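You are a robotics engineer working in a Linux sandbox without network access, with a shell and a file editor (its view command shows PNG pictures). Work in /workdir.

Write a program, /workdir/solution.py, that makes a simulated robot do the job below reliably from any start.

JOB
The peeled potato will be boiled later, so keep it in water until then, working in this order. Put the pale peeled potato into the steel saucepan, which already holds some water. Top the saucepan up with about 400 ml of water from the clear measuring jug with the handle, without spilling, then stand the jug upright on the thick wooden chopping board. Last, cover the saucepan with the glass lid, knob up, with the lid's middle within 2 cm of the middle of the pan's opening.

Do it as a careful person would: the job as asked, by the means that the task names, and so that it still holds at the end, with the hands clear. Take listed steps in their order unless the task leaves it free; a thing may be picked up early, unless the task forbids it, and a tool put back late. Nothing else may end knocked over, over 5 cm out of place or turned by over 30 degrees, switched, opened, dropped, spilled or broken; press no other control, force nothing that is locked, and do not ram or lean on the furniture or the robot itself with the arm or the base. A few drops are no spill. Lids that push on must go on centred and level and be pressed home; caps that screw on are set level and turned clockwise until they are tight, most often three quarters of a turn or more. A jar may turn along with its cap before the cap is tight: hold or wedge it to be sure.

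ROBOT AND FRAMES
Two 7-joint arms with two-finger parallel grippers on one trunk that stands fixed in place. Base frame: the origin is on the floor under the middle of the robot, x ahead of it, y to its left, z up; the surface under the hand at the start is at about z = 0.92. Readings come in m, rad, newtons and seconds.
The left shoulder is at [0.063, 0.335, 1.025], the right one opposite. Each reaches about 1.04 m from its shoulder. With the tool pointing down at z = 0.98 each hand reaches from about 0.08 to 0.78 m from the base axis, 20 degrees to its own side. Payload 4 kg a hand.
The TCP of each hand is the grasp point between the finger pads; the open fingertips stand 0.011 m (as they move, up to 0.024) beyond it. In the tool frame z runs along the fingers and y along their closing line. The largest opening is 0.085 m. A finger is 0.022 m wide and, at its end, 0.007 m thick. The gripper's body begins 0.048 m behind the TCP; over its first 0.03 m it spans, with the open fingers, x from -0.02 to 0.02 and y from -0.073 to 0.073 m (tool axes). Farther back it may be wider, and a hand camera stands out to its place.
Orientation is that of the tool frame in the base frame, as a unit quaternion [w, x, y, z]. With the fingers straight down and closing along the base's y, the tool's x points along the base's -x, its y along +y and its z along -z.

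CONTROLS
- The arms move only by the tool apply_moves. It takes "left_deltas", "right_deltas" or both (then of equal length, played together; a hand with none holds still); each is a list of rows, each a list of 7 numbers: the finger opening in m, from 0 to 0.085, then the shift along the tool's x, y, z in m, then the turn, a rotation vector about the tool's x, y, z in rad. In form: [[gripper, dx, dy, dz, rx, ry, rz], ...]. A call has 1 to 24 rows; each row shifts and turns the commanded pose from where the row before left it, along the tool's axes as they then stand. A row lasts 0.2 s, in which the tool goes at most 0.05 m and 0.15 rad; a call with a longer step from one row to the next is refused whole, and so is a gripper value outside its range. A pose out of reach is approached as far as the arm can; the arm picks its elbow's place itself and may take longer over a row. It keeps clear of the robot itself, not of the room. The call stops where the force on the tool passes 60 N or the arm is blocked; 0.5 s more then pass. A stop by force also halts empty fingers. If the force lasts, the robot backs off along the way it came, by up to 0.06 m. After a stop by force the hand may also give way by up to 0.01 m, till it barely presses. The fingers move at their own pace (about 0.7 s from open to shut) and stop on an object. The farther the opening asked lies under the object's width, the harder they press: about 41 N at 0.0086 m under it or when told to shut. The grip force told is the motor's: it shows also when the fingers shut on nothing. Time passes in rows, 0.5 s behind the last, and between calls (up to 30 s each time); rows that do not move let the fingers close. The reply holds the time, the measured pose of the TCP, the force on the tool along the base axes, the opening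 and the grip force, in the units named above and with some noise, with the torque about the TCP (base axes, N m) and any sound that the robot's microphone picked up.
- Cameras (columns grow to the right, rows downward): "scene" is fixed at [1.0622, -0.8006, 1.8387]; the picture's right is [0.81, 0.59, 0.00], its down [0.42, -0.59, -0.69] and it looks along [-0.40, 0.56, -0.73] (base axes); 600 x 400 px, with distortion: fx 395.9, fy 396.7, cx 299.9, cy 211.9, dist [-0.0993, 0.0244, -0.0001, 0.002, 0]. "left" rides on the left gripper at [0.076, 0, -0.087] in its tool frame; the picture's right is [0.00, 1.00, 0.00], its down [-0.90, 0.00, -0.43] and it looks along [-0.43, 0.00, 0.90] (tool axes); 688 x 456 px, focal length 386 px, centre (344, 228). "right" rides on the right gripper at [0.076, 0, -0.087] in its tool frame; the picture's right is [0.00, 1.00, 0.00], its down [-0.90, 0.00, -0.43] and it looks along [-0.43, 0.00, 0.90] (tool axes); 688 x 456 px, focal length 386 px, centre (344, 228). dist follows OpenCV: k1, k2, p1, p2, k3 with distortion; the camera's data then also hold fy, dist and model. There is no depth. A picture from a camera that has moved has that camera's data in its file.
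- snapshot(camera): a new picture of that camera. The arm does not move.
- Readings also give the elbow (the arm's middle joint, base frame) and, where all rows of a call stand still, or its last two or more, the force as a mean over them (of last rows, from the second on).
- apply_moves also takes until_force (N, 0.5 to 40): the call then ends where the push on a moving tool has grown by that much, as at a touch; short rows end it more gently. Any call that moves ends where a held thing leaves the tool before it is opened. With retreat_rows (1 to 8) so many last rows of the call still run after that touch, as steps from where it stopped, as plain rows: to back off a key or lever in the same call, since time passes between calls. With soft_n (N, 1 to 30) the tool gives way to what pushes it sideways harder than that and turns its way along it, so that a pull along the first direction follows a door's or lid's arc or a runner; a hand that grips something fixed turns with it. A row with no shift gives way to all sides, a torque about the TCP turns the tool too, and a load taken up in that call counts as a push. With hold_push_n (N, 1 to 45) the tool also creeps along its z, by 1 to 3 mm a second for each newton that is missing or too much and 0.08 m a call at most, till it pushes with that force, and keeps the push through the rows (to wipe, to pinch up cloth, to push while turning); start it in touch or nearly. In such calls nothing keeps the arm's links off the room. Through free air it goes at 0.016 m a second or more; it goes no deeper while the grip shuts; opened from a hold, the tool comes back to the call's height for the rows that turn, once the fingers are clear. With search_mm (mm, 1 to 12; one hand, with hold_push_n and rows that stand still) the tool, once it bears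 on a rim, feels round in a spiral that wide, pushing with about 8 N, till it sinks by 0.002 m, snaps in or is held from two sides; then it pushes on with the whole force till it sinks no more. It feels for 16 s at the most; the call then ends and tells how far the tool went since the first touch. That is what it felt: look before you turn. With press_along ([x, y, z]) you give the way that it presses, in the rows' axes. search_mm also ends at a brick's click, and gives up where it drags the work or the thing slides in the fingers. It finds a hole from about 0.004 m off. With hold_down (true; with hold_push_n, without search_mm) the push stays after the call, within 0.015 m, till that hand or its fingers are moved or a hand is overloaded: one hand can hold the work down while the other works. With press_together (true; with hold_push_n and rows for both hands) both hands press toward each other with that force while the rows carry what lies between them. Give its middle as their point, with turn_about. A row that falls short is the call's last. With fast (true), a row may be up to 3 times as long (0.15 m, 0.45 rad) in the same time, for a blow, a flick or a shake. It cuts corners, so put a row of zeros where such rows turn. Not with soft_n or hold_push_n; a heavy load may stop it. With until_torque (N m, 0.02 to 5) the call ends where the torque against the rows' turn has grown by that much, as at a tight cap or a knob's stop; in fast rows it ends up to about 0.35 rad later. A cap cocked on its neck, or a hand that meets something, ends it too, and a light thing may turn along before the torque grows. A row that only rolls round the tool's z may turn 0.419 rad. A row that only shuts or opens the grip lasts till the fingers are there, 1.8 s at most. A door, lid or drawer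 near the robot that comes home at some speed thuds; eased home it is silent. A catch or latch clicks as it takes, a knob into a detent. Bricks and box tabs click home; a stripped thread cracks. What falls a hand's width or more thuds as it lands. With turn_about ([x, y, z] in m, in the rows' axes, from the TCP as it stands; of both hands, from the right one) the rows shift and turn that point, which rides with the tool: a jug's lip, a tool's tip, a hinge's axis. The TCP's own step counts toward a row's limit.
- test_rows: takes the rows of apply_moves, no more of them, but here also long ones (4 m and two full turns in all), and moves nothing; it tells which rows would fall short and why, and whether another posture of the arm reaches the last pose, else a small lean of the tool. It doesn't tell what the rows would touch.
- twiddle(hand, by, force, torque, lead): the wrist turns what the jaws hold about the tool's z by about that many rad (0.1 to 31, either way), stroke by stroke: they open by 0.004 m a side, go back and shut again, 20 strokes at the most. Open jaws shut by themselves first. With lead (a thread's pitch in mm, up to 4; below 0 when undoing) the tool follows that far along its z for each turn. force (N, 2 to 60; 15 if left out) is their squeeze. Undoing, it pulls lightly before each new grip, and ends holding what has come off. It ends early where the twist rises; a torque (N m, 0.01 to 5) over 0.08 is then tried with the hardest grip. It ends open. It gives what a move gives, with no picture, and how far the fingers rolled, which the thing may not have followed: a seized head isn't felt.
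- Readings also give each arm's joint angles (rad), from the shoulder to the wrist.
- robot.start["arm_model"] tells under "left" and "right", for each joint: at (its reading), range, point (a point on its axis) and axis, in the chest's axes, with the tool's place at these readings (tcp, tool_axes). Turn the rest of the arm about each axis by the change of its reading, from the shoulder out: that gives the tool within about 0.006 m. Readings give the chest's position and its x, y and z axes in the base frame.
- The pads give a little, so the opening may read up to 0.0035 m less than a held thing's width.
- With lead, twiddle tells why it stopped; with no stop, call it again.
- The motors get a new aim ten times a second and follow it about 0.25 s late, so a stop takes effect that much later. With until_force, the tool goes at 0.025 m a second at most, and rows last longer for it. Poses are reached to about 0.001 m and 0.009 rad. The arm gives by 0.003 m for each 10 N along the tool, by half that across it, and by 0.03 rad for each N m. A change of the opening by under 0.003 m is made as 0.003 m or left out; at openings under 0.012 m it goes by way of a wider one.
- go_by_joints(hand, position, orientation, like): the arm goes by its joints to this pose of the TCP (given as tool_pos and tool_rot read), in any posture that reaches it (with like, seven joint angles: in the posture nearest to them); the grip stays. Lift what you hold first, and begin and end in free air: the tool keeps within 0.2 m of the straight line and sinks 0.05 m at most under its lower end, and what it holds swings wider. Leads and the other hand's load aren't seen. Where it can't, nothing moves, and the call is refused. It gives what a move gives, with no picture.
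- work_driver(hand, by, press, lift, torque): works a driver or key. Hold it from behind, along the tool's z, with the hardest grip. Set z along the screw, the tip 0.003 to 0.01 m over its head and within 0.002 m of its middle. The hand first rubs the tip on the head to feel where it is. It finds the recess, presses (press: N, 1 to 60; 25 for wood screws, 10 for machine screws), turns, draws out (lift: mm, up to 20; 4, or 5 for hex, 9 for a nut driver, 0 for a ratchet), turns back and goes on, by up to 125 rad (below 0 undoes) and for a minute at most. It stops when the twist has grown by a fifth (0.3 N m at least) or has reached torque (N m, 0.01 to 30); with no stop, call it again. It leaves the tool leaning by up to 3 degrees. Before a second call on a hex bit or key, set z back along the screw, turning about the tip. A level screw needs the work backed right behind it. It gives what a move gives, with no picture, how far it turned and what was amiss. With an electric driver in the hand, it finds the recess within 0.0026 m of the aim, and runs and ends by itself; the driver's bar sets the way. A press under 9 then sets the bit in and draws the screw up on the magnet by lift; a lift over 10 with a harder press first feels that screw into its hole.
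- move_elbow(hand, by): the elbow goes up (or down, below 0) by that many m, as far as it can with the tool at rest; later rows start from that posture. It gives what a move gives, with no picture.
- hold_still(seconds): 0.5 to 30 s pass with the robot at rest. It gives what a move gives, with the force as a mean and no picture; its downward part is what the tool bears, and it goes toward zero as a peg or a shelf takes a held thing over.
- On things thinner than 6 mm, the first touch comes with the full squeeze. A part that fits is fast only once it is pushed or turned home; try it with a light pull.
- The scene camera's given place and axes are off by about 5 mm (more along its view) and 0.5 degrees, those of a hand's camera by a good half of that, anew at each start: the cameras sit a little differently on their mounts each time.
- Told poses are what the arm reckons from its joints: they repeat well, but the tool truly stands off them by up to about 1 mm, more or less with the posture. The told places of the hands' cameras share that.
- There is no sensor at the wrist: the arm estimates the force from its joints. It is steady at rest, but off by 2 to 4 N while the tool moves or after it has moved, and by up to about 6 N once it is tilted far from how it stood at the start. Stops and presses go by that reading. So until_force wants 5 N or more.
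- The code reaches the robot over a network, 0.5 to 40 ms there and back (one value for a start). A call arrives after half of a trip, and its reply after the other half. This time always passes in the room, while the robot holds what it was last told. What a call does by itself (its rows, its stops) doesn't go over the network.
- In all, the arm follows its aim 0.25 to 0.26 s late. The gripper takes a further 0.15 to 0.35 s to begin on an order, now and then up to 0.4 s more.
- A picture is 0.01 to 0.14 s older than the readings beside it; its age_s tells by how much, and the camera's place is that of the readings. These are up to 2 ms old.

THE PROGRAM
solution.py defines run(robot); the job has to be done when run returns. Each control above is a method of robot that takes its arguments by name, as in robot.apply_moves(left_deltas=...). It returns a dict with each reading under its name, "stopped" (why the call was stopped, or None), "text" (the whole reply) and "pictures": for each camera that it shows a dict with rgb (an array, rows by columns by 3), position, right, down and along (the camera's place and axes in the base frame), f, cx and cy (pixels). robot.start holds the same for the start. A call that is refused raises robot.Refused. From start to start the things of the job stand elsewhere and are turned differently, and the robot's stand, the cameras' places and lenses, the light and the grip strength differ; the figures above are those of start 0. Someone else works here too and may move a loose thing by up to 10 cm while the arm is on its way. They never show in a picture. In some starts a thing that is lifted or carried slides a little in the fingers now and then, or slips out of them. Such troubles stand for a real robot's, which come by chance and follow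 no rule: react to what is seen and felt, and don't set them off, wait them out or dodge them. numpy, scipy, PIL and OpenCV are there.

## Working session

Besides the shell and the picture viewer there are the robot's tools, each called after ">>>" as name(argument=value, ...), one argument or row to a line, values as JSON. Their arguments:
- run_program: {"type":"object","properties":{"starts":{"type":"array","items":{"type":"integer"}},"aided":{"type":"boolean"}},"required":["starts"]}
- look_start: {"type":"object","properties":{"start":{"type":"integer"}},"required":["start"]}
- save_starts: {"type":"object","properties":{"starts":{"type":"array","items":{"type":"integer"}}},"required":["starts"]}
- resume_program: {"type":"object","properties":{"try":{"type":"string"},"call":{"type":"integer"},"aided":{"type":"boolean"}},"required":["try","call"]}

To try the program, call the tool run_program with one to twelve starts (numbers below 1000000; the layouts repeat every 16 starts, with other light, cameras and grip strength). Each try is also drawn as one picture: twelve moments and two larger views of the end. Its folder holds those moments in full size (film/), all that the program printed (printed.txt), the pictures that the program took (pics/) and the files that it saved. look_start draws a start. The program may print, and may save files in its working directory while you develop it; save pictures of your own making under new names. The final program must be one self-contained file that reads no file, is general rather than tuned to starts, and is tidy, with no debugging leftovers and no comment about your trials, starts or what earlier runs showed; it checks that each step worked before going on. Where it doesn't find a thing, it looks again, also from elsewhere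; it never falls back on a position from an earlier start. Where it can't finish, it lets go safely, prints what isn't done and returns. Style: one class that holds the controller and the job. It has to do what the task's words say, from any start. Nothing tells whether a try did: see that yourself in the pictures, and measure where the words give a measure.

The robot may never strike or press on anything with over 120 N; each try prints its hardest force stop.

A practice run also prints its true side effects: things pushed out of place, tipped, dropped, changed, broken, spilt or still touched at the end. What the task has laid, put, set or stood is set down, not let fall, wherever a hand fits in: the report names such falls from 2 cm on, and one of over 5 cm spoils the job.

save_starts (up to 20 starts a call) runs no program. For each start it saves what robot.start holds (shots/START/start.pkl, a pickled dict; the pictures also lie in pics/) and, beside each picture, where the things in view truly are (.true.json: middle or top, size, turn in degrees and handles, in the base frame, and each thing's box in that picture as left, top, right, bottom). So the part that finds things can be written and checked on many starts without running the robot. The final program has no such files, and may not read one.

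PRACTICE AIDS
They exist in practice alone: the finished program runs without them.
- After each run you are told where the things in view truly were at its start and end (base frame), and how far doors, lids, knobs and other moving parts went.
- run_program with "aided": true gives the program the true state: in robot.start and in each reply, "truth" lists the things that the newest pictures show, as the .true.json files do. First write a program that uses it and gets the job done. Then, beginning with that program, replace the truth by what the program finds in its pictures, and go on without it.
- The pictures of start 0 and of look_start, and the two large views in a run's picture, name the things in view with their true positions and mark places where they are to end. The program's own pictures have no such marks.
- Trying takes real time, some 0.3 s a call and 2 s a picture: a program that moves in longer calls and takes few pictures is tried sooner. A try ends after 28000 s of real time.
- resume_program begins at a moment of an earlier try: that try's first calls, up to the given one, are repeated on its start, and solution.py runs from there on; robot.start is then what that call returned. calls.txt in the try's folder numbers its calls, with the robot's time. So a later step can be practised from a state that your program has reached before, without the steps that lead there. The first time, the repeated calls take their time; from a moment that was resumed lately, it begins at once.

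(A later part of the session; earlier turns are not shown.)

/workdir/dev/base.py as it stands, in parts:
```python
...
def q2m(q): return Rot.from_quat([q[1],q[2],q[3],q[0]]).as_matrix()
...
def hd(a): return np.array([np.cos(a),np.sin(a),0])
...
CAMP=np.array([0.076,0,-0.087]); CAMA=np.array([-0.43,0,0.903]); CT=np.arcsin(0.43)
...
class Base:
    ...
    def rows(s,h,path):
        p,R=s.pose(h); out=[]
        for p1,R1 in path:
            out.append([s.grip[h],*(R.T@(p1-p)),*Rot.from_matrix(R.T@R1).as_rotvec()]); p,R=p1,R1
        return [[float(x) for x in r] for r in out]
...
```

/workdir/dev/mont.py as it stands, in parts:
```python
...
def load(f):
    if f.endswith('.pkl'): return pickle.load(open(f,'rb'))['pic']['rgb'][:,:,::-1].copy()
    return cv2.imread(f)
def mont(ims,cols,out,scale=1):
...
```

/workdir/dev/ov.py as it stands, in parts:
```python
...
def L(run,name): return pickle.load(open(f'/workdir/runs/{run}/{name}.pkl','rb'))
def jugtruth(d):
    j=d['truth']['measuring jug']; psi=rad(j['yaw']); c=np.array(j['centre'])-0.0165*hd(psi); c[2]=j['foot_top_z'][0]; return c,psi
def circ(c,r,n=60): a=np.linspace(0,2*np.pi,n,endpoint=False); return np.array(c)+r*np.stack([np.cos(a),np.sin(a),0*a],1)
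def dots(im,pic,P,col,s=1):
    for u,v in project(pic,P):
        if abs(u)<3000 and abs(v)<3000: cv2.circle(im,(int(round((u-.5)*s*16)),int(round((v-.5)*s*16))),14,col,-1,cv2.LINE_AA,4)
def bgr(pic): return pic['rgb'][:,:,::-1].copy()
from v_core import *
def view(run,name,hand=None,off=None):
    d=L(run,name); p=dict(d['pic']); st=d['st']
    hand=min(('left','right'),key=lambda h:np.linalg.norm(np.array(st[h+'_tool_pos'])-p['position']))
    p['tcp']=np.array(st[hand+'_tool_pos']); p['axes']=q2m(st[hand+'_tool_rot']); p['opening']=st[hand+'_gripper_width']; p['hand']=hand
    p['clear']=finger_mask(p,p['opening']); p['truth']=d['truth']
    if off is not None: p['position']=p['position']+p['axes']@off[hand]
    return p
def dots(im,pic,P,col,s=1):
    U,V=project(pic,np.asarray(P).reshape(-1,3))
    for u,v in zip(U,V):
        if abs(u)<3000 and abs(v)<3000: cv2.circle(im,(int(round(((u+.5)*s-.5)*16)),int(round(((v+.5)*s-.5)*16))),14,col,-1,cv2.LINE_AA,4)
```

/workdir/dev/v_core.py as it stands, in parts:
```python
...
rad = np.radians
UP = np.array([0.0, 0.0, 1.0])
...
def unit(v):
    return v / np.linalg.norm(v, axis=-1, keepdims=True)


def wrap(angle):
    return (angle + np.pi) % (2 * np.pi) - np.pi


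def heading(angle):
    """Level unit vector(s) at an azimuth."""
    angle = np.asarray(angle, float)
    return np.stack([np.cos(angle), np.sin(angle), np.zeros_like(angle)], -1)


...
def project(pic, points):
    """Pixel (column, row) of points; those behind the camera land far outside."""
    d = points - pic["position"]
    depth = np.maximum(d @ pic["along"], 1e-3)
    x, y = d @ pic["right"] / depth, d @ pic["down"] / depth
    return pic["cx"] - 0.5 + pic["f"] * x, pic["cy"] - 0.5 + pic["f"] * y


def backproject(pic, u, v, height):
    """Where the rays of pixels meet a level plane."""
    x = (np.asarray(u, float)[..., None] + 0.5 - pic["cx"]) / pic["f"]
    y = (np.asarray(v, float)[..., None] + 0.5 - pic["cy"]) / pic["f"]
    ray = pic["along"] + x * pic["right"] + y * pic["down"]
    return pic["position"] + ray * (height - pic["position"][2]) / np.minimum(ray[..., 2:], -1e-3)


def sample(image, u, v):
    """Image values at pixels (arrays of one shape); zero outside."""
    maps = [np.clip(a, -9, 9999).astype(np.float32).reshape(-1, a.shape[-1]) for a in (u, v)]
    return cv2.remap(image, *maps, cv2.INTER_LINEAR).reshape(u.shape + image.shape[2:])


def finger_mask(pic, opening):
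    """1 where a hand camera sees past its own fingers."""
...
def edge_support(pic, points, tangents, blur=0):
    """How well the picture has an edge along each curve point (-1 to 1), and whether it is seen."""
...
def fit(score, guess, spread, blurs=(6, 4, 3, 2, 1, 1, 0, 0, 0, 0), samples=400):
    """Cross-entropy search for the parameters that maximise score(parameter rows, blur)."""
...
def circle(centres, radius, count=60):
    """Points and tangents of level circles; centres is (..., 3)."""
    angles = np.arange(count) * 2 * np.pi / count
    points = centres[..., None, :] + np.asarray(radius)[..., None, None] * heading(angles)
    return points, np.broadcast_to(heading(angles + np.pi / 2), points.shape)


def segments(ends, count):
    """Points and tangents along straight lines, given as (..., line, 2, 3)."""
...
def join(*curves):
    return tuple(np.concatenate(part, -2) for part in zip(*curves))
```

View /tmp/v/a.png

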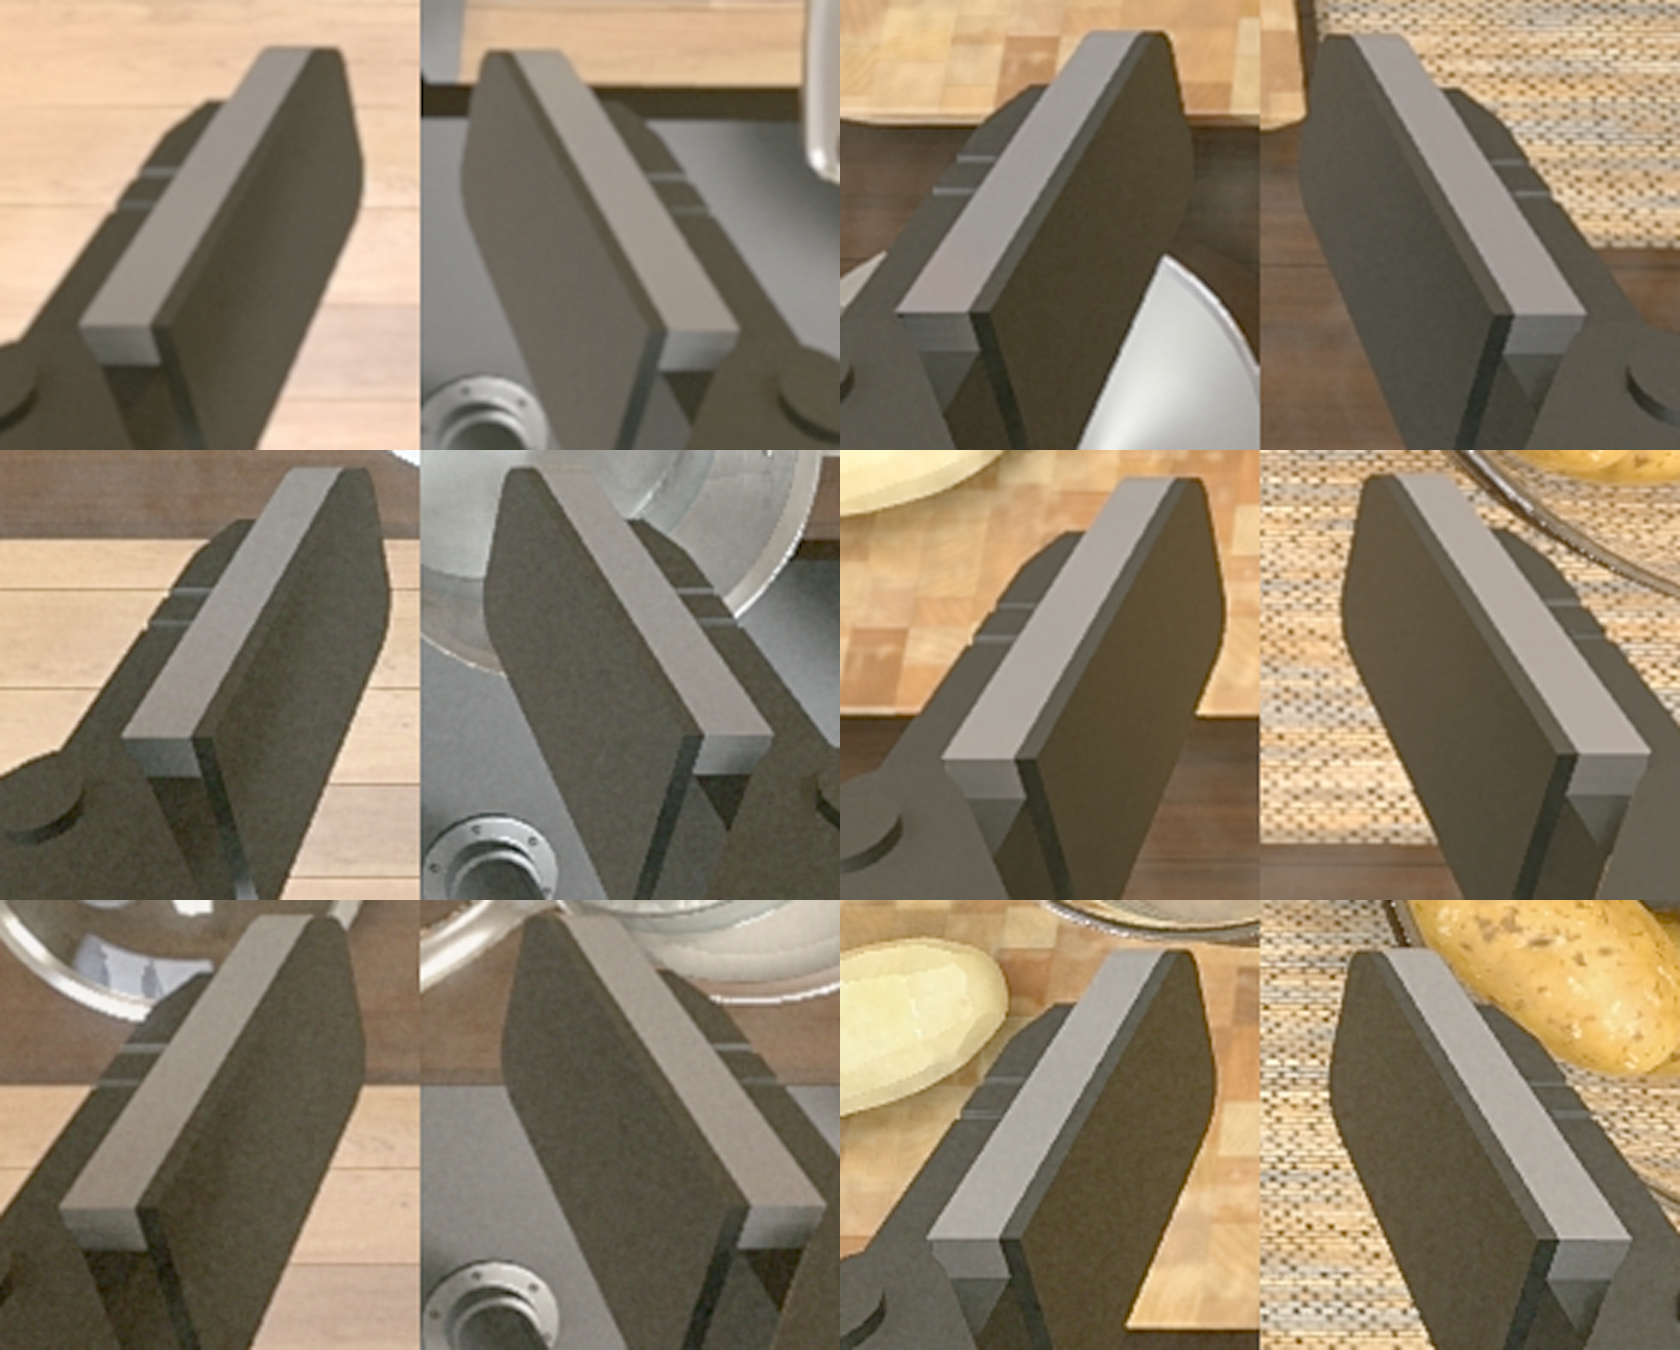

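```bash
cd /workdir; cat >> dev/v_core.py <<'E'


def mount_error(pic):
    """How far a hand camera sits off its told place (tool axes), from the open finger pads."""
    outlines = []
    for side in (-1, 1):
        corners = np.array([[0.011, side * y, z] for y, z in
                            ((0.0438, -0.0275), (0.0438, 0.009), (0.0502, 0.009), (0.0502, -0.0275))])
        outlines += [corners[[0, 1]], corners[[1, 2]], corners[[2, 3]], corners[[3, 0]]]
    points, tangents = segments(outlines, 12)

    def score(shifts, blur):
        places = pic["tcp"] + (points - shifts[:, None]) @ pic["axes"].T
        return edge_support(pic, places, tangents @ pic["axes"].T, blur)[0].mean(1)

    shifts = [fit(score, start, [0.002] * 3, (3, 2, 2, 1, 1, 0, 0, 0)) for start in 0.002 * np.vstack([np.eye(3), -np.eye(3)])]
    sc = score(np.array(shifts), 0)
    return shifts[int(np.argmax(sc))], np.sort(sc)
E
cat > /tmp/v/t1.py <<'E'
import sys; sys.path.insert(0,'/workdir/dev')
from ov import *
import pickle,time
S=[]
for k in range(16):
    s=pickle.load(open(f'shots/{k}/start.pkl','rb'))
    for h in ('left','right'):
        p=dict(s['pictures'][h]); p['tcp']=np.array(s[h+'_tool_pos']); p['axes']=q2m(s[h+'_tool_rot']); p['clear']=np.ones(p['rgb'].shape[:2],np.float32)
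        t=time.time(); o,sc=mount_error(p); S.append(o)
        ex=''
        if k in (0,1,2,3,4,7,8,11):
            for n in ('near_','far_'):
                q=view(f'006_start{k}',n+h[0]); q['clear'][:]=1; ex+=str(np.round(mount_error(q)[0]*1000,1))
        print(k,h,np.round(o*1000,1),np.round(sc,2),ex,s[h+'_gripper_width'],round(time.time()-t,2))
print(np.mean(S,0)*1000,np.std(S,0)*1000)
E
python3 /tmp/v/t1.py
```

```text
0 left [2.5 0.7 2.8] [0.35 0.35 0.35 0.35 0.35 0.35] [5.7 0.  0.2][ 4.6 -0.7  0.6] 0.0853 0.54
0 right [ 2.9  0.7 -1.5] [0.26 0.35 0.35 0.35 0.35 0.35] [ 2.5  2.  -0.1][ 3.1  1.5 -2.7] 0.0853 0.57
1 left [-0.   0.9  0.9] [0.34 0.34 0.34 0.34 0.34 0.34] [ 2.8  1.7 -1.7][ 1.9  2.  -2.7] 0.0853 0.6
1 right [ 2.7 -0.6 -0.8] [0.32 0.33 0.33 0.33 0.33 0.33] [ 2.2 -0.5 -2.7][ 0.8 -0.2 -3.9] 0.0853 0.55
2 left [ 4.7 -3.3 -0. ] [0.3  0.3  0.3  0.3  0.3  0.37] [ 1.3 -0.3  5.3][ 1.8 -0.9  3.3] 0.0853 0.55
2 right [ 3.6 -4.  -2.4] [0.4 0.4 0.4 0.4 0.4 0.4] [ 5.1 -3.5 -1.9][ 5.2 -3.5 -3.4] 0.0853 0.5
3 left [ 1.5  0.9 -1.3] [0.36 0.36 0.36 0.36 0.36 0.36] [ 2.5  1.9 -2.1][ 0.7  1.4 -3.5] 0.0851 0.51
3 right [ 2.2  3.6 -3.2] [0.39 0.39 0.39 0.39 0.39 0.39] [ 0.4  3.8 -2.9][ 0.9  3.7 -4.8] 0.0851 0.53
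4 left [ 2.6 -0.8 -0.7] [0.34 0.34 0.34 0.36 0.36 0.37] [ 1.6 -3.4 -3. ][ 1.2 -3.5 -3.1] 0.0852 0.54
4 right [-1.1 -2.5  3.4] [0.33 0.38 0.38 0.39 0.39 0.4 ] [ 1.2 -3.8 -0.3][ 1.1 -4.2  0.3] 0.0852 0.51
5 left [ 0.2  2.2 -0.5] [0.39 0.39 0.39 0.39 0.39 0.39]  0.0851 0.18
5 right [-3.6  2.6  1. ] [0.34 0.34 0.34 0.34 0.4  0.4 ]  0.0851 0.17
6 left [-1.8  0.4  5.9] [0.36 0.36 0.36 0.36 0.36 0.39]  0.0851 0.18
6 right [ 1.6 -1.9 -5.5] [0.29 0.29 0.29 0.29 0.29 0.29]  0.0851 0.17
7 left [ 2.2  1.3 -0.5] [0.33 0.33 0.44 0.45 0.45 0.45] [ 0.9  1.2 -0.7][ 0.8  1.3 -0.8] 0.0853 0.51
7 right [ 2.7 -0.3  3.5] [0.36 0.36 0.36 0.36 0.36 0.36] [ 3.  -2.9  2.2][ 4.3 -2.6 -0.3] 0.0853 0.51
8 left [-1.4  4.3 -1.9] [0.32 0.33 0.33 0.35 0.4  0.41] [ 0.1 -1.1 -1.5][ 0.2 -1.1 -1.8] 0.0853 0.55
8 right [1.2 1.8 1.5] [0.4 0.4 0.4 0.4 0.4 0.4] [ 4.6 -0.2 -2.1][1.  3.1 1.5] 0.0853 0.53
9 left [-0.  -3.4 -3.3] [0.39 0.39 0.39 0.39 0.39 0.39]  0.0853 0.17
9 right [ 0.4  0.8 -7.1] [0.33 0.33 0.33 0.33 0.33 0.33]  0.0853 0.19
10 left [ 4.7  0.7 -0.7] [0.35 0.37 0.37 0.37 0.37 0.37]  0.0852 0.21
10 right [-2.7  0.5  4.2] [0.4 0.4 0.4 0.4 0.4 0.4]  0.0852 0.21
11 left [-1.7  3.7 -0.3] [0.32 0.32 0.33 0.33 0.33 0.33] [ 1.2  3.8 -0.1][ 0.3  3.4 -1.3] 0.0852 0.64
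11 right [-0.8 -1.5 -5.8] [0.34 0.34 0.34 0.34 0.35 0.35] [-0.5 -1.5 -5. ][-0.1 -2.2 -7. ] 0.0852 0.57
12 left [-2.   0.2 -0.8] [0.32 0.32 0.32 0.33 0.33 0.33]  0.0852 0.19
12 right [1.5 1.3 6.8] [0.33 0.37 0.37 0.37 0.37 0.39]  0.0852 0.19
13 left [ 0.6 -3.4  4.4] [0.3  0.39 0.39 0.39 0.39 0.39]  0.0851 0.18
13 right [ 1.8 -0.6 -3. ] [0.34 0.36 0.36 0.36 0.36 0.36]  0.0851 0.18
14 left [ 6.  -8.3 -7.1] [0.3  0.31 0.31 0.32 0.33 0.37]  0.0853 0.19
14 right [ 2.2  1.9 -2.9] [0.23 0.24 0.25 0.36 0.36 0.36]  0.0853 0.17
15 left [2.  0.4 1.1] [0.37 0.37 0.37 0.37 0.37 0.37]  0.0852 0.17
15 right [-2.7  1.7 -2. ] [0.31 0.31 0.31 0.31 0.31 0.31]  0.0852 0.17
[ 9.96108506e-01  1.28892562e-04 -4.91705285e-01] [2.2991181  2.54256791 3.40213649]
```

```bash
cd /workdir; cat > /tmp/v/t1.py <<'E'
import sys; sys.path.insert(0,'/workdir/dev')
from ov import *
import pickle,time
def me(pic,free=False):
    g=pic['rgb'].astype(np.float32).mean(2); G={}
    def score(P,blur):
        if blur not in G: G[blur]=np.log(cv2.GaussianBlur(g,(0,0),0.7+blur)+10)
        n=len(P); sh=P[:,:3]; yo=P[:,3] if free else np.full(n,0.0492); zt=P[:,4] if free else np.full(n,0.009)
        yi=np.full(n,0.04385); zr=np.full(n,-0.0255); tot=0
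        t=np.linspace(0.08,0.92,10); e=0.00025*(1+blur)
        def I(y,z,side):
            y,z=np.broadcast_arrays(y,z)
            pts=np.stack([np.full(y.shape,0.011),side*y,z],-1)-sh[:,None]
            return sample(G[blur],*project(pic,pic['tcp']+pts@pic['axes'].T))
        Z=zr[:,None]+(zt-zr)[:,None]*t; Z2=zr[:,None]+(zt-zr)[:,None]*t*0.75; Y=yi[:,None]+(yo-yi)[:,None]*t
        for s in (-1,1):
            tot=tot+(I(yi[:,None]+e,Z,s)-I(yi[:,None]-e,Z,s)).mean(1)
            tot=tot+(I(yo[:,None]-e,Z2,s)-I(yo[:,None]+e,Z2,s)).mean(1)
            tot=tot+0.5*np.abs((I(Y,zr[:,None]+e,s)-I(Y,zr[:,None]-e,s)).mean(1))
            tot=tot+0.5*np.minimum(np.abs((I(Y,zt[:,None]-e,s)-I(Y,zt[:,None]+e,s)).mean(1)),0.2)
        return tot
    x=fit(score,[0,0,0,0.0492,0.009][:5 if free else 3],[0.003,0.003,0.003,0.0003,0.001][:5 if free else 3],(5,4,3,2,1,1,0,0,0,0,0))
    return x,score(x[None],0)[0]
S=[]
for k in range(16):
    s=pickle.load(open(f'shots/{k}/start.pkl','rb'))
    for h in ('left','right'):
        p=dict(s['pictures'][h]); p['tcp']=np.array(s[h+'_tool_pos']); p['axes']=q2m(s[h+'_tool_rot']); p['clear']=np.ones(p['rgb'].shape[:2],np.float32)
        t=time.time(); o,sc=me(p,True); S.append(o)
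        ex=''
        if k in (0,1,2,3,4,7,8,11):
            for n in ('near_','far_'):
                q=view(f'006_start{k}',n+h[0]); q['clear'][:]=1; ex+=str(np.round(me(q,True)[0]*1000,1))
        print(k,h,np.round(o*1000,1),np.round(sc,2),ex)
print(np.mean(S,0)*1000,np.std(S,0)*1000)
E
python3 /tmp/v/t1.py
```

```text
0 left [ 2.6  0.7  1.7 49.3  9.2] 2.4 [ 4.3  0.   1.6 49.3  8.5][ 3.7 -0.1  1.2 49.3  8.7]
0 right [ 1.2  0.5  2.1 49.1  8.6] 3.02 [ 0.9  2.   1.5 49.1  8.4][ 1.1  1.5  1.1 49.1  8.5]
1 left [ 0.2  0.9 -0.5 49.2  8.6] 2.61 [ 1.3  1.6 -0.3 49.2  8.4][ 1.2  1.4 -0.  49.2  8.2]
1 right [ 2.  -1.2 -1.4 49.3  8.6] 2.34 [ 0.8 -0.5  0.4 49.3 10.2][ 1.  -0.3 -2.  49.2  8.6]
2 left [-0.2 -0.3  6.9 49.1  9.6] 2.98 [ 0.6 -0.9  6.5 49.1  9.5][-0.2 -0.8  6.9 49.   9.4]
2 right [ 3.9 -4.1 -0.6 49.2  7.7] 2.63 [ 4.4 -2.9 -1.3 49.2  8.6][ 4.2 -2.8 -0.4 49.2  5.2]
3 left [ 0.7  0.2 -1.3 49.1  8.7] 3.21 [ 1.6  1.3 -1.  49.1  8.7][ 0.9  1.4 -1.4 49.1  8.3]
3 right [ 1.2  3.5 -2.  49.3  9. ] 2.3 [-0.2  4.2 -2.2 49.4  9. ][ 0.3  4.2 -2.2 49.3  8.5]
4 left [ 1.7 -1.4  0.2 49.1  8.7] 3.16 [ 0.8 -2.8 -0.2 49.1  8.5][ 0.3 -2.8 -0.2 49.1  8.6]
4 right [-1.  -2.5  2.4 49.1  8.5] 3.15 [ 0.4 -3.1  2.6 49.1  8.5][ 0.2 -3.4  3.1 49.1  6.2]
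5 left [ 0.4  2.2  1.4 49.1  8.4] 3.35 
5 right [-1.1 -0.6  1.5 49.   9.1] 3.01 
6 left [-1.7  0.3  4.8 49.1  8.3] 3.07 
6 right [-0.1 -1.9 -2.7 49.2  8.7] 2.65 
7 left [-2.2 -1.8  5.5 49.1  8.8] 3.05 [-3.5 -1.9  5.3 49.1  8.7][-3.6 -1.7  5.2 49.1  8.6]
7 right [ 1.8 -1.   3.2 49.1  8.2] 3.4 [ 2.  -2.1  3.2 49.   8.7][ 2.4 -2.4  3.2 49.   8.8]
8 left [-5.8  1.   4.5 49.   8.4] 3.12 [-4.1  2.   4.2 49.   8.5][-4.8  1.6  4.8 49.   8.1]
8 right [ 0.4  1.1  4.3 49.2  9.1] 2.68 [-0.4  2.6  4.4 49.2  8.7][ 0.2  2.4  4.2 49.2  8.3]
9 left [ 0.2 -3.4 -1.4 49.1  8.7] 2.78 
9 right [-1.2  0.7 -3.6 49.1  9.2] 2.89 
10 left [ 3.8 -0.   2.  49.   8.2] 3.53 
10 right [-2.5  0.5  3.4 49.2  8.6] 2.47 
11 left [-1.5  3.7  1.6 49.   8.2] 3.45 [-0.4  3.7  1.6 49.   8.1][-0.6  4.   1.5 49.   8. ]
11 right [-0.5 -1.6 -4.1 49.3  8.7] 2.44 [-1.3 -1.  -2.4 49.2 10.6][-0.9 -1.5 -4.2 49.3  1.2]
12 left [-1.8  0.2  1.  49.2  8. ] 2.82 
12 right [ 1.7  1.3  5.7 49.1  8.5] 3.04 
13 left [-0.2 -2.7  3.9 49.   7.8] 3.54 
13 right [ 0.4 -0.6  0.3 49.2  9.1] 2.79 
14 left [-1.6 -2.6  2.5 48.6  8.2] 2.09 
14 right [ 0.4  1.6  0.8 49.1  8.6] 3.13 
15 left [ 2.2  0.4 -0.3 49.1  8.1] 2.97 
15 right [-3.5  1.  -1.5 49.1  8.5] 2.75 
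[-4.97270442e-03 -1.79361912e-01  1.26063526e+00  4.91150361e+01
  8.57951269e+00] [2.01145099 1.79949483 2.73153823 0.12322558 0.42558092]
```

```bash
cd /workdir; cat > /tmp/v/t2.py <<'E'
import sys; sys.path.insert(0,'/workdir/dev')
from ov import *
import pickle,time
np.set_printoptions(suppress=True,linewidth=200)
for k in (0,3,4):
    s=pickle.load(open(f'shots/{k}/start.pkl','rb'))
    for h in ('left','right'):
        p=dict(s['pictures'][h]); p['tcp']=np.array(s[h+'_tool_pos']); p['axes']=q2m(s[h+'_tool_rot'])
        P=[p]+[view(f'006_start{k}',n) for n in (['near_l','far_l','pan_top','pot_hover02','lid_top'] if h=='left' else ['near_r','far_r','jug_top','jug_hover01','jug_done'])]
        for p in P: print(k,h,np.round(1000*p['axes'].T@(p['position']-p['tcp']),1),np.round(p['axes'].T@p['along'],4),np.round(p['axes'].T@p['right'],4),p.get('opening'))
E
python3 /tmp/v/t2.py
```

```text
0 left [ 77.4  -0.1 -87.3] [-0.4319 -0.0013  0.9019] [0.0016 1.     0.0023] None
0 left [ 75.6   0.5 -87.5] [-0.4292  0.0009  0.9032] [ 0.0012  1.     -0.0004] 0.0853
0 left [ 76.1   0.3 -87. ] [-0.4291  0.0014  0.9032] [0.0038 1.     0.0003] 0.0853
0 left [ 76.    0.6 -87.8] [-0.428   0.0021  0.9038] [ 0.0029  1.0001 -0.001 ] 0.0853
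0 left [ 76.3  -0.4 -87.6] [-0.4314 -0.0004  0.9022] [0.0022 1.     0.0016] 0.0853
0 left [ 75.7   0.5 -88.1] [-0.429   0.0013  0.9033] [ 0.0012  1.     -0.0009] 0.0853
0 right [ 76.3   0.7 -86.8] [-0.4313 -0.0011  0.9022] [0.0008 1.     0.0017] None
0 right [ 76.5  -1.2 -86.4] [-0.4305  0.0023  0.9026] [ 0.0026  1.     -0.0014] 0.0853
0 right [ 76.2  -0.7 -85.9] [-0.4299  0.002   0.9028] [ 0.0031  1.     -0.0008] 0.0853
0 right [ 76.1  -0.9 -86.3] [-0.4292  0.0022  0.9032] [ 0.0012  1.     -0.002 ] 0.0853
0 right [ 76.    0.8 -86.5] [-0.4302 -0.001   0.9028] [0.0013 0.9999 0.0017] 0.0853
0 right [ 76.5  -0.8 -86.2] [-0.4298  0.0019  0.903 ] [ 0.0016  1.     -0.0014] 0.0853
3 left [ 76.9   0.8 -87.5] [-0.4309 -0.0005  0.9024] [0.0008 1.     0.0009] None
3 left [ 76.   -0.4 -87.8] [-0.4311  0.0011  0.9023] [ 0.0007  1.     -0.0009] 0.0851
3 left [ 76.6  -0.6 -87.7] [-0.4296  0.0016  0.9029] [ 0.001   0.9999 -0.0014] 0.0851
3 left [ 75.7  -0.1 -87.6] [-0.4292  0.0011  0.9033] [ 0.0022  1.     -0.0002] 0.0851
3 left [ 76.9  -0.6 -87.7] [-0.4315  0.002   0.9021] [ 0.0021  1.     -0.0013] 0.0851
3 left [ 76.2  -0.8 -87.9] [-0.4302  0.0009  0.9028] [0.0022 0.9999 0.0002] 0.0851
3 right [ 75.7   0.3 -86.4] [-0.4304  0.0002  0.9026] [0.0017 1.     0.0006] None
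3 right [ 77.1  -0.4 -86.3] [-0.4302  0.0012  0.9028] [ 0.0004  1.     -0.0012] 0.0851
3 right [ 76.5  -0.5 -86.3] [-0.4298  0.001   0.9028] [ 0.0017  1.     -0.0001] 0.0851
3 right [ 77.   -0.5 -86.2] [-0.431   0.0019  0.9024] [ 0.0035  0.9999 -0.0006] 0.0851
3 right [ 75.7  -0.4 -86.4] [-0.43   -0.0013  0.9028] [0.0009 0.9999 0.0019] 0.0851
3 right [ 76.8   0.1 -86.1] [-0.4297  0.0009  0.903 ] [ 0.0012  1.     -0.0005] 0.0851
4 left [ 75.6  -0.8 -87.4] [-0.4304 -0.0005  0.9027] [-0.0005  1.      0.0002] None
4 left [ 76.7   0.4 -87. ] [-0.4312  0.0013  0.9022] [ 0.0002  1.     -0.0014] 0.0852
4 left [ 76.9   0.4 -87.2] [-0.4285  0.0012  0.9036] [-0.0003  1.     -0.0014] 0.0852
4 left [ 77.2  -0.2 -86.9] [-0.4297 -0.0008  0.903 ] [-0.0006  1.      0.0006] 0.0852
4 left [ 75.8   0.5 -87.2] [-0.4319  0.0004  0.902 ] [0.0012 1.     0.0002] 0.0852
4 left [ 77.3   1.1 -87.3] [-0.4302 -0.0006  0.9028] [-0.0003  1.      0.0006] 0.0852
4 right [ 77.   -0.2 -86.5] [-0.4309 -0.001   0.9024] [-0.0005  1.      0.0009] None
4 right [ 75.5   0.  -86.7] [-0.43    0.0014  0.9028] [ 0.0016  1.     -0.0008] 0.0852
4 right [ 75.6   0.5 -87.4] [-0.4285  0.0007  0.9036] [-0.0001  1.     -0.001 ] 0.0852
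4 right [ 76.1   0.3 -86.6] [-0.4305  0.0008  0.9026] [ 0.001   1.     -0.0004] 0.0852
4 right [ 76.    0.3 -86.4] [-0.4284 -0.0012  0.9035] [-0.      1.      0.0013] 0.0852
4 right [ 76.2  -0.4 -86.9] [-0.4295  0.0019  0.9031] [ 0.0008  1.     -0.0017] 0.0847
```

```bash
cd /workdir; python3 - <<'E'
s=open('dev/v_core.py').read()
s=s[:s.index('def mount_error')]
s+='''def mount_error(pic):
    """How far a hand camera sits off its told place (tool axes), from the open finger pads."""
    grey = pic["rgb"].astype(np.float32).mean(2)
    inner, outer, rear, tip = 0.04385, 0.0491, -0.0267, 0.0073
    sides = [([inner, rear], [inner, tip], [1, 0]), ([outer, rear], [outer, tip - 0.008], [-1, 0]),
             ([inner, rear], [outer, rear], [0, 1]), ([inner, tip], [outer, tip], [0, -1])]
    ends = np.array([[[[0.011, sign * y, z] for y, z in side[:2]] for side in sides] for sign in (-1, 1)])
    inward = np.array([[[[0, sign * side[2][0], side[2][1]]] for side in sides] for sign in (-1, 1)])
    points = segments(ends[:, :, None], 10)[0]

    def score(shifts, blur):
        image = np.log(cv2.GaussianBlur(grey, (0, 0), 0.7 + blur) + 10)
        within, beside = (sample(image, *project(pic, pic["tcp"] + (
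            points + way * (1 + blur) * inward - shifts[:, None, None, None]) @ pic["axes"].T))
            for way in (0.00025, -0.00025))
        step = (within - beside).mean(-1)
        return (step[..., :2].sum(-1) + 0.5 * np.minimum(np.abs(step[..., 2:]), 0.2).sum(-1)).sum(-1)

    return fit(score, np.zeros(3), [0.003] * 3, (5, 4, 3, 2, 1, 1, 0, 0, 0))
'''
open('dev/v_core.py','w').write(s)
s=open('dev/ov.py').read()
s=s[:s.index('def view')]+'''
import functools
CAX=np.array([[0,1,0],[-0.903,0,-0.43],[-0.43,0,0.903]]); CAX=CAX/np.linalg.norm(CAX,axis=1)[:,None]
def rig(p,tcp,axes,off=np.zeros(3)):
    p=dict(p); p['tcp']=np.array(tcp); p['axes']=axes
    p['position']=p['tcp']+axes@(CAMP+off); p['right'],p['down'],p['along']=CAX@axes.T
    return p
@functools.lru_cache(None)
def offs(run,hand):
    return mount_error(view(run,'far_'+hand[0],cal=False))
def view(run,name,cal=True):
    d=L(run,name); p=d['pic']; st=d['st']
    hand=min(('left','right'),key=lambda h:np.linalg.norm(np.array(st[h+'_tool_pos'])-p['position']))
    p=rig(p,st[hand+'_tool_pos'],q2m(st[hand+'_tool_rot']),offs(run,hand) if cal else np.zeros(3))
    p['opening']=st[hand+'_gripper_width']; p['hand']=hand
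    p['clear']=finger_mask(p,p['opening']); p['truth']=d['truth']
    return p
'''+s[s.rindex('def dots'):]
s+='''
RUNS=[f'006_start{k}' for k in (0,1,2,3,4,7,8,11)]
np.set_printoptions(suppress=True,linewidth=200)
def pantruth(p):
    t=p['truth']['saucepan']; c=np.array(t['centre'])-0.083*hd(rad(t['yaw'])); c[2]=1.017; return c,rad(t['yaw'])
'''
open('dev/ov.py','w').write(s)
E
cat > /tmp/v/t1.py <<'E'
import sys; sys.path.insert(0,'/workdir/dev')
from ov import *
import pickle,time
S=[]
for k in range(16):
    s=pickle.load(open(f'shots/{k}/start.pkl','rb'))
    for h in ('left','right'):
        p=rig(s['pictures'][h],s[h+'_tool_pos'],q2m(s[h+'_tool_rot']))
        t=time.time(); o=mount_error(p); S.append(o)
        ex=''
        if k in (0,1,2,3,4,7,8,11):
            for n in ('near_','far_'):
                q=view(f'006_start{k}',n+h[0],False); ex+=str(np.round(mount_error(q)*1000,1))
        print(k,h,np.round(o*1000,1),ex,round(time.time()-t,2))
print(np.mean(S,0)*1000,np.std(S,0)*1000)
E
python3 /tmp/v/t1.py
```

```text
0 left [3.7 0.6 0.3] [3.8 0.6 0.2][3.8 0.6 0.2] 0.2
0 right [1.3 1.2 1.1] [1.3 1.2 1.1][1.3 1.2 1.1] 0.2
1 left [ 1.4  1.  -1.8] [ 1.4  1.  -1.8][ 1.4  1.  -1.6] 0.19
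1 right [ 1.6 -0.8 -1.7] [ 1.6 -0.8 -1.7][ 1.6 -0.8 -1.7] 0.21
2 left [ 0.5 -0.5  5.1] [ 0.5 -0.5  5.2][ 0.5 -0.4  5.3] 0.2
2 right [ 4.3 -3.3 -1. ] [ 4.3 -3.3 -1.4][ 4.3 -3.3 -1.1] 0.2
3 left [ 1.5  1.  -3.2] [ 1.5  1.  -3.2][ 1.5  1.  -3.1] 0.21
3 right [ 0.6  3.9 -2.4] [ 0.6  3.9 -2.3][ 0.7  3.9 -2.3] 0.19
4 left [ 1.3 -2.3 -1.4] [ 1.4 -2.3 -1.5][ 1.4 -2.3 -1.4] 0.2
4 right [-0.1 -2.9  1.9] [-0.  -2.9  1.8][-0.  -2.9  2. ] 0.17
5 left [1.8 2.4 0.1]  0.06
5 right [-1.2  0.3  0.4]  0.06
6 left [-1.9  1.1  3.3]  0.06
6 right [ 0.3 -2.  -2.6]  0.06
7 left [-2.6 -1.8  4.2] [-2.6 -1.8  4. ][-2.6 -1.8  3.9] 0.19
7 right [ 2.3 -1.5  2.6] [ 2.3 -1.6  2.5][ 2.3 -1.5  2.3] 0.18
8 left [-4.6  1.4  2.7] [-4.5  1.4  2.8][-4.6  1.4  2.8] 0.19
8 right [0.3 1.8 3.9] [0.3 1.8 3.7][0.3 1.8 4. ] 0.18
9 left [ 1.5 -3.6 -2.9]  0.06
9 right [-0.7  1.2 -4. ]  0.06
10 left [ 3.3 -0.2  0.3]  0.07
10 right [-1.9 -0.5  2.9]  0.07
11 left [-0.6  3.8  0.3] [-0.6  3.8  0.2][-0.6  3.8  0.3] 0.19
11 right [-0.7 -1.6 -4.3] [-0.7 -1.6 -4.4][-0.7 -1.6 -4.3] 0.17
12 left [-1.2  0.7  0.2]  0.06
12 right [1.2 1.6 5.3]  0.06
13 left [ 0.3 -1.7  2.6]  0.06
13 right [-0.3 -0.8 -0.2]  0.06
14 left [-1.6 -2.7  3.1]  0.06
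14 right [1.2 2.3 0.3]  0.06
15 left [ 1.9  0.4 -1.7]  0.05
15 right [-2.5  0.4 -1.6]  0.05
[ 0.32433944 -0.02781987  0.36606768] [1.89998851 1.90906619 2.60319537]
```

```bash
cd /workdir; cat > /tmp/v/t1.py <<'E'
import sys; sys.path.insert(0,'/workdir/dev')
from ov import *
ims=[]
for run,n in [('006_start0','jug_top'),('006_start0','jug_hover00'),('006_start4','jug_hover01'),('006_start7','jug_hover02')]:
    p=view(run,n); c,psi=jugtruth(p); s=2.5
    im=cv2.resize(bgr(p),None,fx=s,fy=s,interpolation=cv2.INTER_CUBIC); im=(255*(im/255.)**0.7).astype(np.uint8)
    a=np.linspace(-np.pi,np.pi,72,endpoint=False); r=0.0587+0.0116*np.clip(1-abs(a)/rad(35),0,1)**1.5
    dots(im,p,c+r[:,None]*heading(a+psi+np.pi)+0.144*UP,(0,255,0),s)
    dots(im,p,circ(c,0.0495,36),(255,0,0),s)
    dots(im,p,circ(c+0.072*UP,0.053,36),(0,255,255),s)
    for y in (-0.0105,0.0105):
        for r,z in [(0.062,.141),(0.07,.141),(0.08,.141),(0.09,.141),(0.1,.13),(0.103,.12),(0.103,.1),(0.103,.08),(0.103,.06),(0.103,.04)]:
            dots(im,p,[c+r*hd(psi)+y*hd(psi+np.pi/2)+z*UP],(0,0,255),s)
    u,v=project(p,c+0.1*UP+0.015*hd(psi)); u=int(np.clip(u*s-430,0,im.shape[1]-860)); v=int(np.clip(v*s-380,0,im.shape[0]-760))
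    ims.append(im[v:v+760,u:u+860])
mont(ims,2,'/tmp/v/a.png')
E
python3 /tmp/v/t1.py
```

```text
(no output)
```

View /tmp/v/a.png

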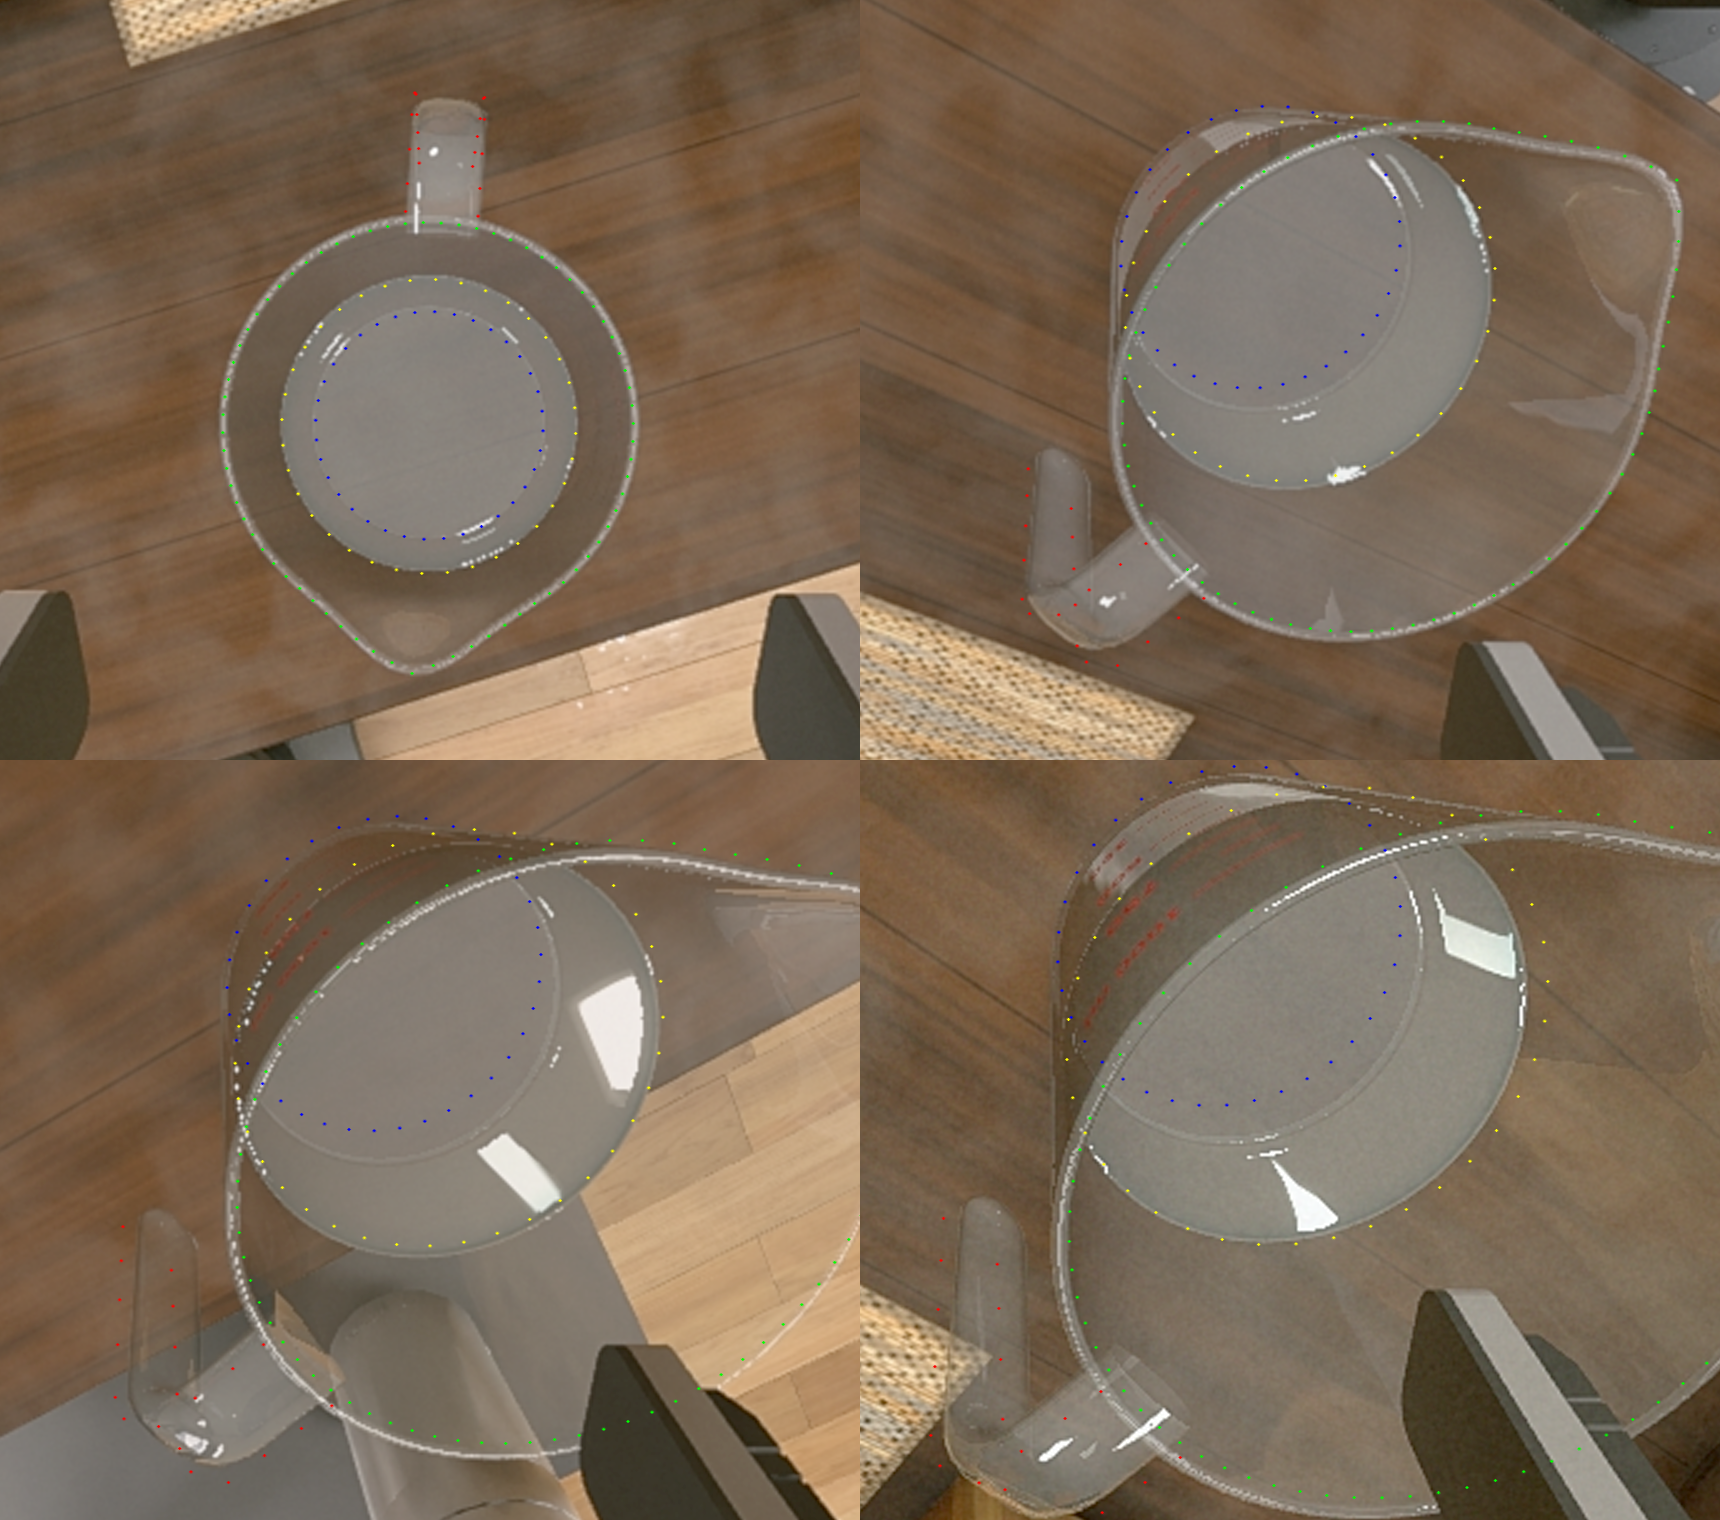

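```bash
cd /workdir; cat > dev/v_find.py <<'E'
from v_core import *

PAN_RIM, PAN_RADIUS = 0.097, 0.0885
JUG_HEIGHT, JUG_RADIUS = 0.144, 0.0590


def transform(curve, places, yaws):
    """A curve given in a thing's own axes, at many places and yaws."""
    c, s = np.cos(yaws)[:, None], np.sin(yaws)[:, None]
    points, tangents = (np.stack([c * a[:, 0] - s * a[:, 1], s * a[:, 0] + c * a[:, 1], 0 * c + a[:, 2]], -1) for a in curve)
    return points + places[:, None], tangents


def ring(radius, height, count=60):
    return circle(height * UP, radius, count)


def jug_rim(count=90):
    angles = wrap(np.arange(count) * 2 * np.pi / count - np.pi)
    radii = JUG_RADIUS + 0.0116 * np.cos(np.clip(angles / rad(33), -1, 1) * np.pi / 2) ** 2 * (1 - 0.35 * np.clip(np.abs(angles) / rad(15), 0, 1) ** 2)
    points = radii[:, None] * heading(angles + np.pi) + JUG_HEIGHT * UP
    return points, unit(np.roll(points, -1, 0) - np.roll(points, 1, 0))


def bar(start, end, half_width, height, count):
    return segments([[[start, y, height], [end, y, height]] for y in (-half_width, half_width)], count)


ROUND = {"saucepan": ring(PAN_RADIUS, PAN_RIM),
         "lid": join(ring(0.090, 0.008, 40), ring(0.079, 0.011, 40), ring(0.020, 0.054, 12)),
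         "jug": ring(JUG_RADIUS, JUG_HEIGHT),
         "bowl": ring(0.089, 0.125)}
SHAPE = {"saucepan": join(ROUND["saucepan"], bar(0.11, 0.24, 0.0105, 0.092, 12)),
         "lid": ROUND["lid"], "bowl": ROUND["bowl"],
         "jug": join(jug_rim(), bar(0.064, 0.095, 0.0100, 0.135, 8), ring(0.049, 0.006, 30))}


def match(pic, curve, places, yaws, blur=0):
    support, seen = edge_support(pic, *transform(curve, places, yaws), blur)
    return support.sum(1) / np.maximum(seen.sum(1), 0.6 * seen.shape[1])


def candidates(pic, kind, floor, near, reach, count=5):
    """The best-fitting (score, place, yaw) of a round thing standing at a height, best first."""
    steps = np.arange(-reach, reach + 1e-6, 0.004)
    grid = np.stack(np.meshgrid(near[0] + steps, near[1] + steps, floor, indexing="ij"), -1).reshape(-1, 3)
    u, v = project(pic, grid + ROUND[kind][0][0, 2] * UP)
    inside = (u > 0) & (u < pic["rgb"].shape[1]) & (v > 0) & (v < pic["rgb"].shape[0])
    scores = np.full(len(grid), -1.0)
    scores[inside] = match(pic, ROUND[kind], grid[inside], np.zeros(inside.sum()), 1.5)
    found = []
    for _ in range(count):
        place = grid[np.argmax(scores)]
        scores[np.linalg.norm(grid - place, axis=1) < 0.025] = -1
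        yaws = rad(np.arange(0, 360, 3))
        yaw = yaws[np.argmax(match(pic, SHAPE[kind], np.tile(place, (len(yaws), 1)), yaws, 1.5))]
        found.append(refine(pic, kind, place, yaw))
    return sorted(found, key=lambda item: -item[0])


def refine(pic, kind, place, yaw, dz=1e-5):
    score = lambda rows, blur: match(pic, SHAPE[kind], rows[:, :3], rows[:, 3], blur)
    best = fit(score, [*place, yaw], [0.002, 0.002, dz, 0.05], (3, 1.5, 1.5, 0, 0, 0), 200)
    return float(score(best[None], 0)[0]), best[:3], best[3]
E
cat > /tmp/v/t1.py <<'E'
import sys; sys.path.insert(0,'/workdir/dev')
from ov import *
from v_find import *
import time
def tr(p,k):
    if k=='jug': return jugtruth(p)
    if k=='saucepan': c,y=pantruth(p); c[2]=0.92; return c,y
    c=np.array(p['truth']['saucepan lid']['centre']); c[2]=0.92; return c,0
for run in RUNS:
    for n,k in [('near_l','saucepan'),('near_r','saucepan'),('pan_top','saucepan'),('near_l','lid'),('lid_top','lid'),('near_r','jug'),('jug_top','jug')]:
        try: p=view(run,n)
        except FileNotFoundError: continue
        c,y=tr(p,k); t=time.time()
        F=candidates(p,k,0.92,backproject(p,344,228,0.95),0.45)
        print(run[4:],n,k,round(time.time()-t,1),' | '.join(f'{s:.2f} {np.round(1000*(q-c))[:2]} {np.degrees(wrap(yy-y)):.0f}' for s,q,yy in F[:3]))
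E
python3 /tmp/v/t1.py
```

```text
start0 near_l saucepan 0.3 0.73 [-3.  1.] -0 | 0.32 [-150.  -77.] -78 | 0.31 [-218.  -71.] -96
start0 near_r saucepan 0.2 0.84 [ 0. -3.] -85 | 0.38 [-195.   80.] 89 | 0.32 [-147.   70.] -168
start0 pan_top saucepan 0.2 0.77 [-2. -0.] -0 | 0.35 [17.  4.] 2 | 0.26 [ 18. -15.] -6Traceback (most recent call last):
  File "/tmp/v/t1.py", line 14, in <module>
    F=candidates(p,k,0.92,backproject(p,344,228,0.95),0.45)
  File "/workdir/dev/v_find.py", line 50, in candidates
    scores[inside] = match(pic, ROUND[kind], grid[inside], np.zeros(inside.sum()), 1.5)
                     ~~~~~^^^^^^^^^^^^^^^^^^^^^^^^^^^^^^^^^^^^^^^^^^^^^^^^^^^^^^^^^^^^^
  File "/workdir/dev/v_find.py", line 39, in match
    support, seen = edge_support(pic, *transform(curve, places, yaws), blur)
                    ~~~~~~~~~~~~^^^^^^^^^^^^^^^^^^^^^^^^^^^^^^^^^^^^^^^^^^^^
  File "/workdir/dev/v_core.py", line 87, in edge_support
    field = sample(edge_field(pic, blur), u, v)
  File "/workdir/dev/v_core.py", line 51, in sample
    return cv2.remap(image, *maps, cv2.INTER_LINEAR).reshape(u.shape + image.shape[2:])
           ~~~~~~~~~^^^^^^^^^^^^^^^^^^^^^^^^^^^^^^^^
cv2.error: OpenCV(4.12.0) /io/opencv/modules/imgproc/src/imgwarp.cpp:1713: error: (-215:Assertion failed) dst.cols < SHRT_MAX && dst.rows < SHRT_MAX && src.cols < SHRT_MAX && src.rows < SHRT_MAX in function 'remap'
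```

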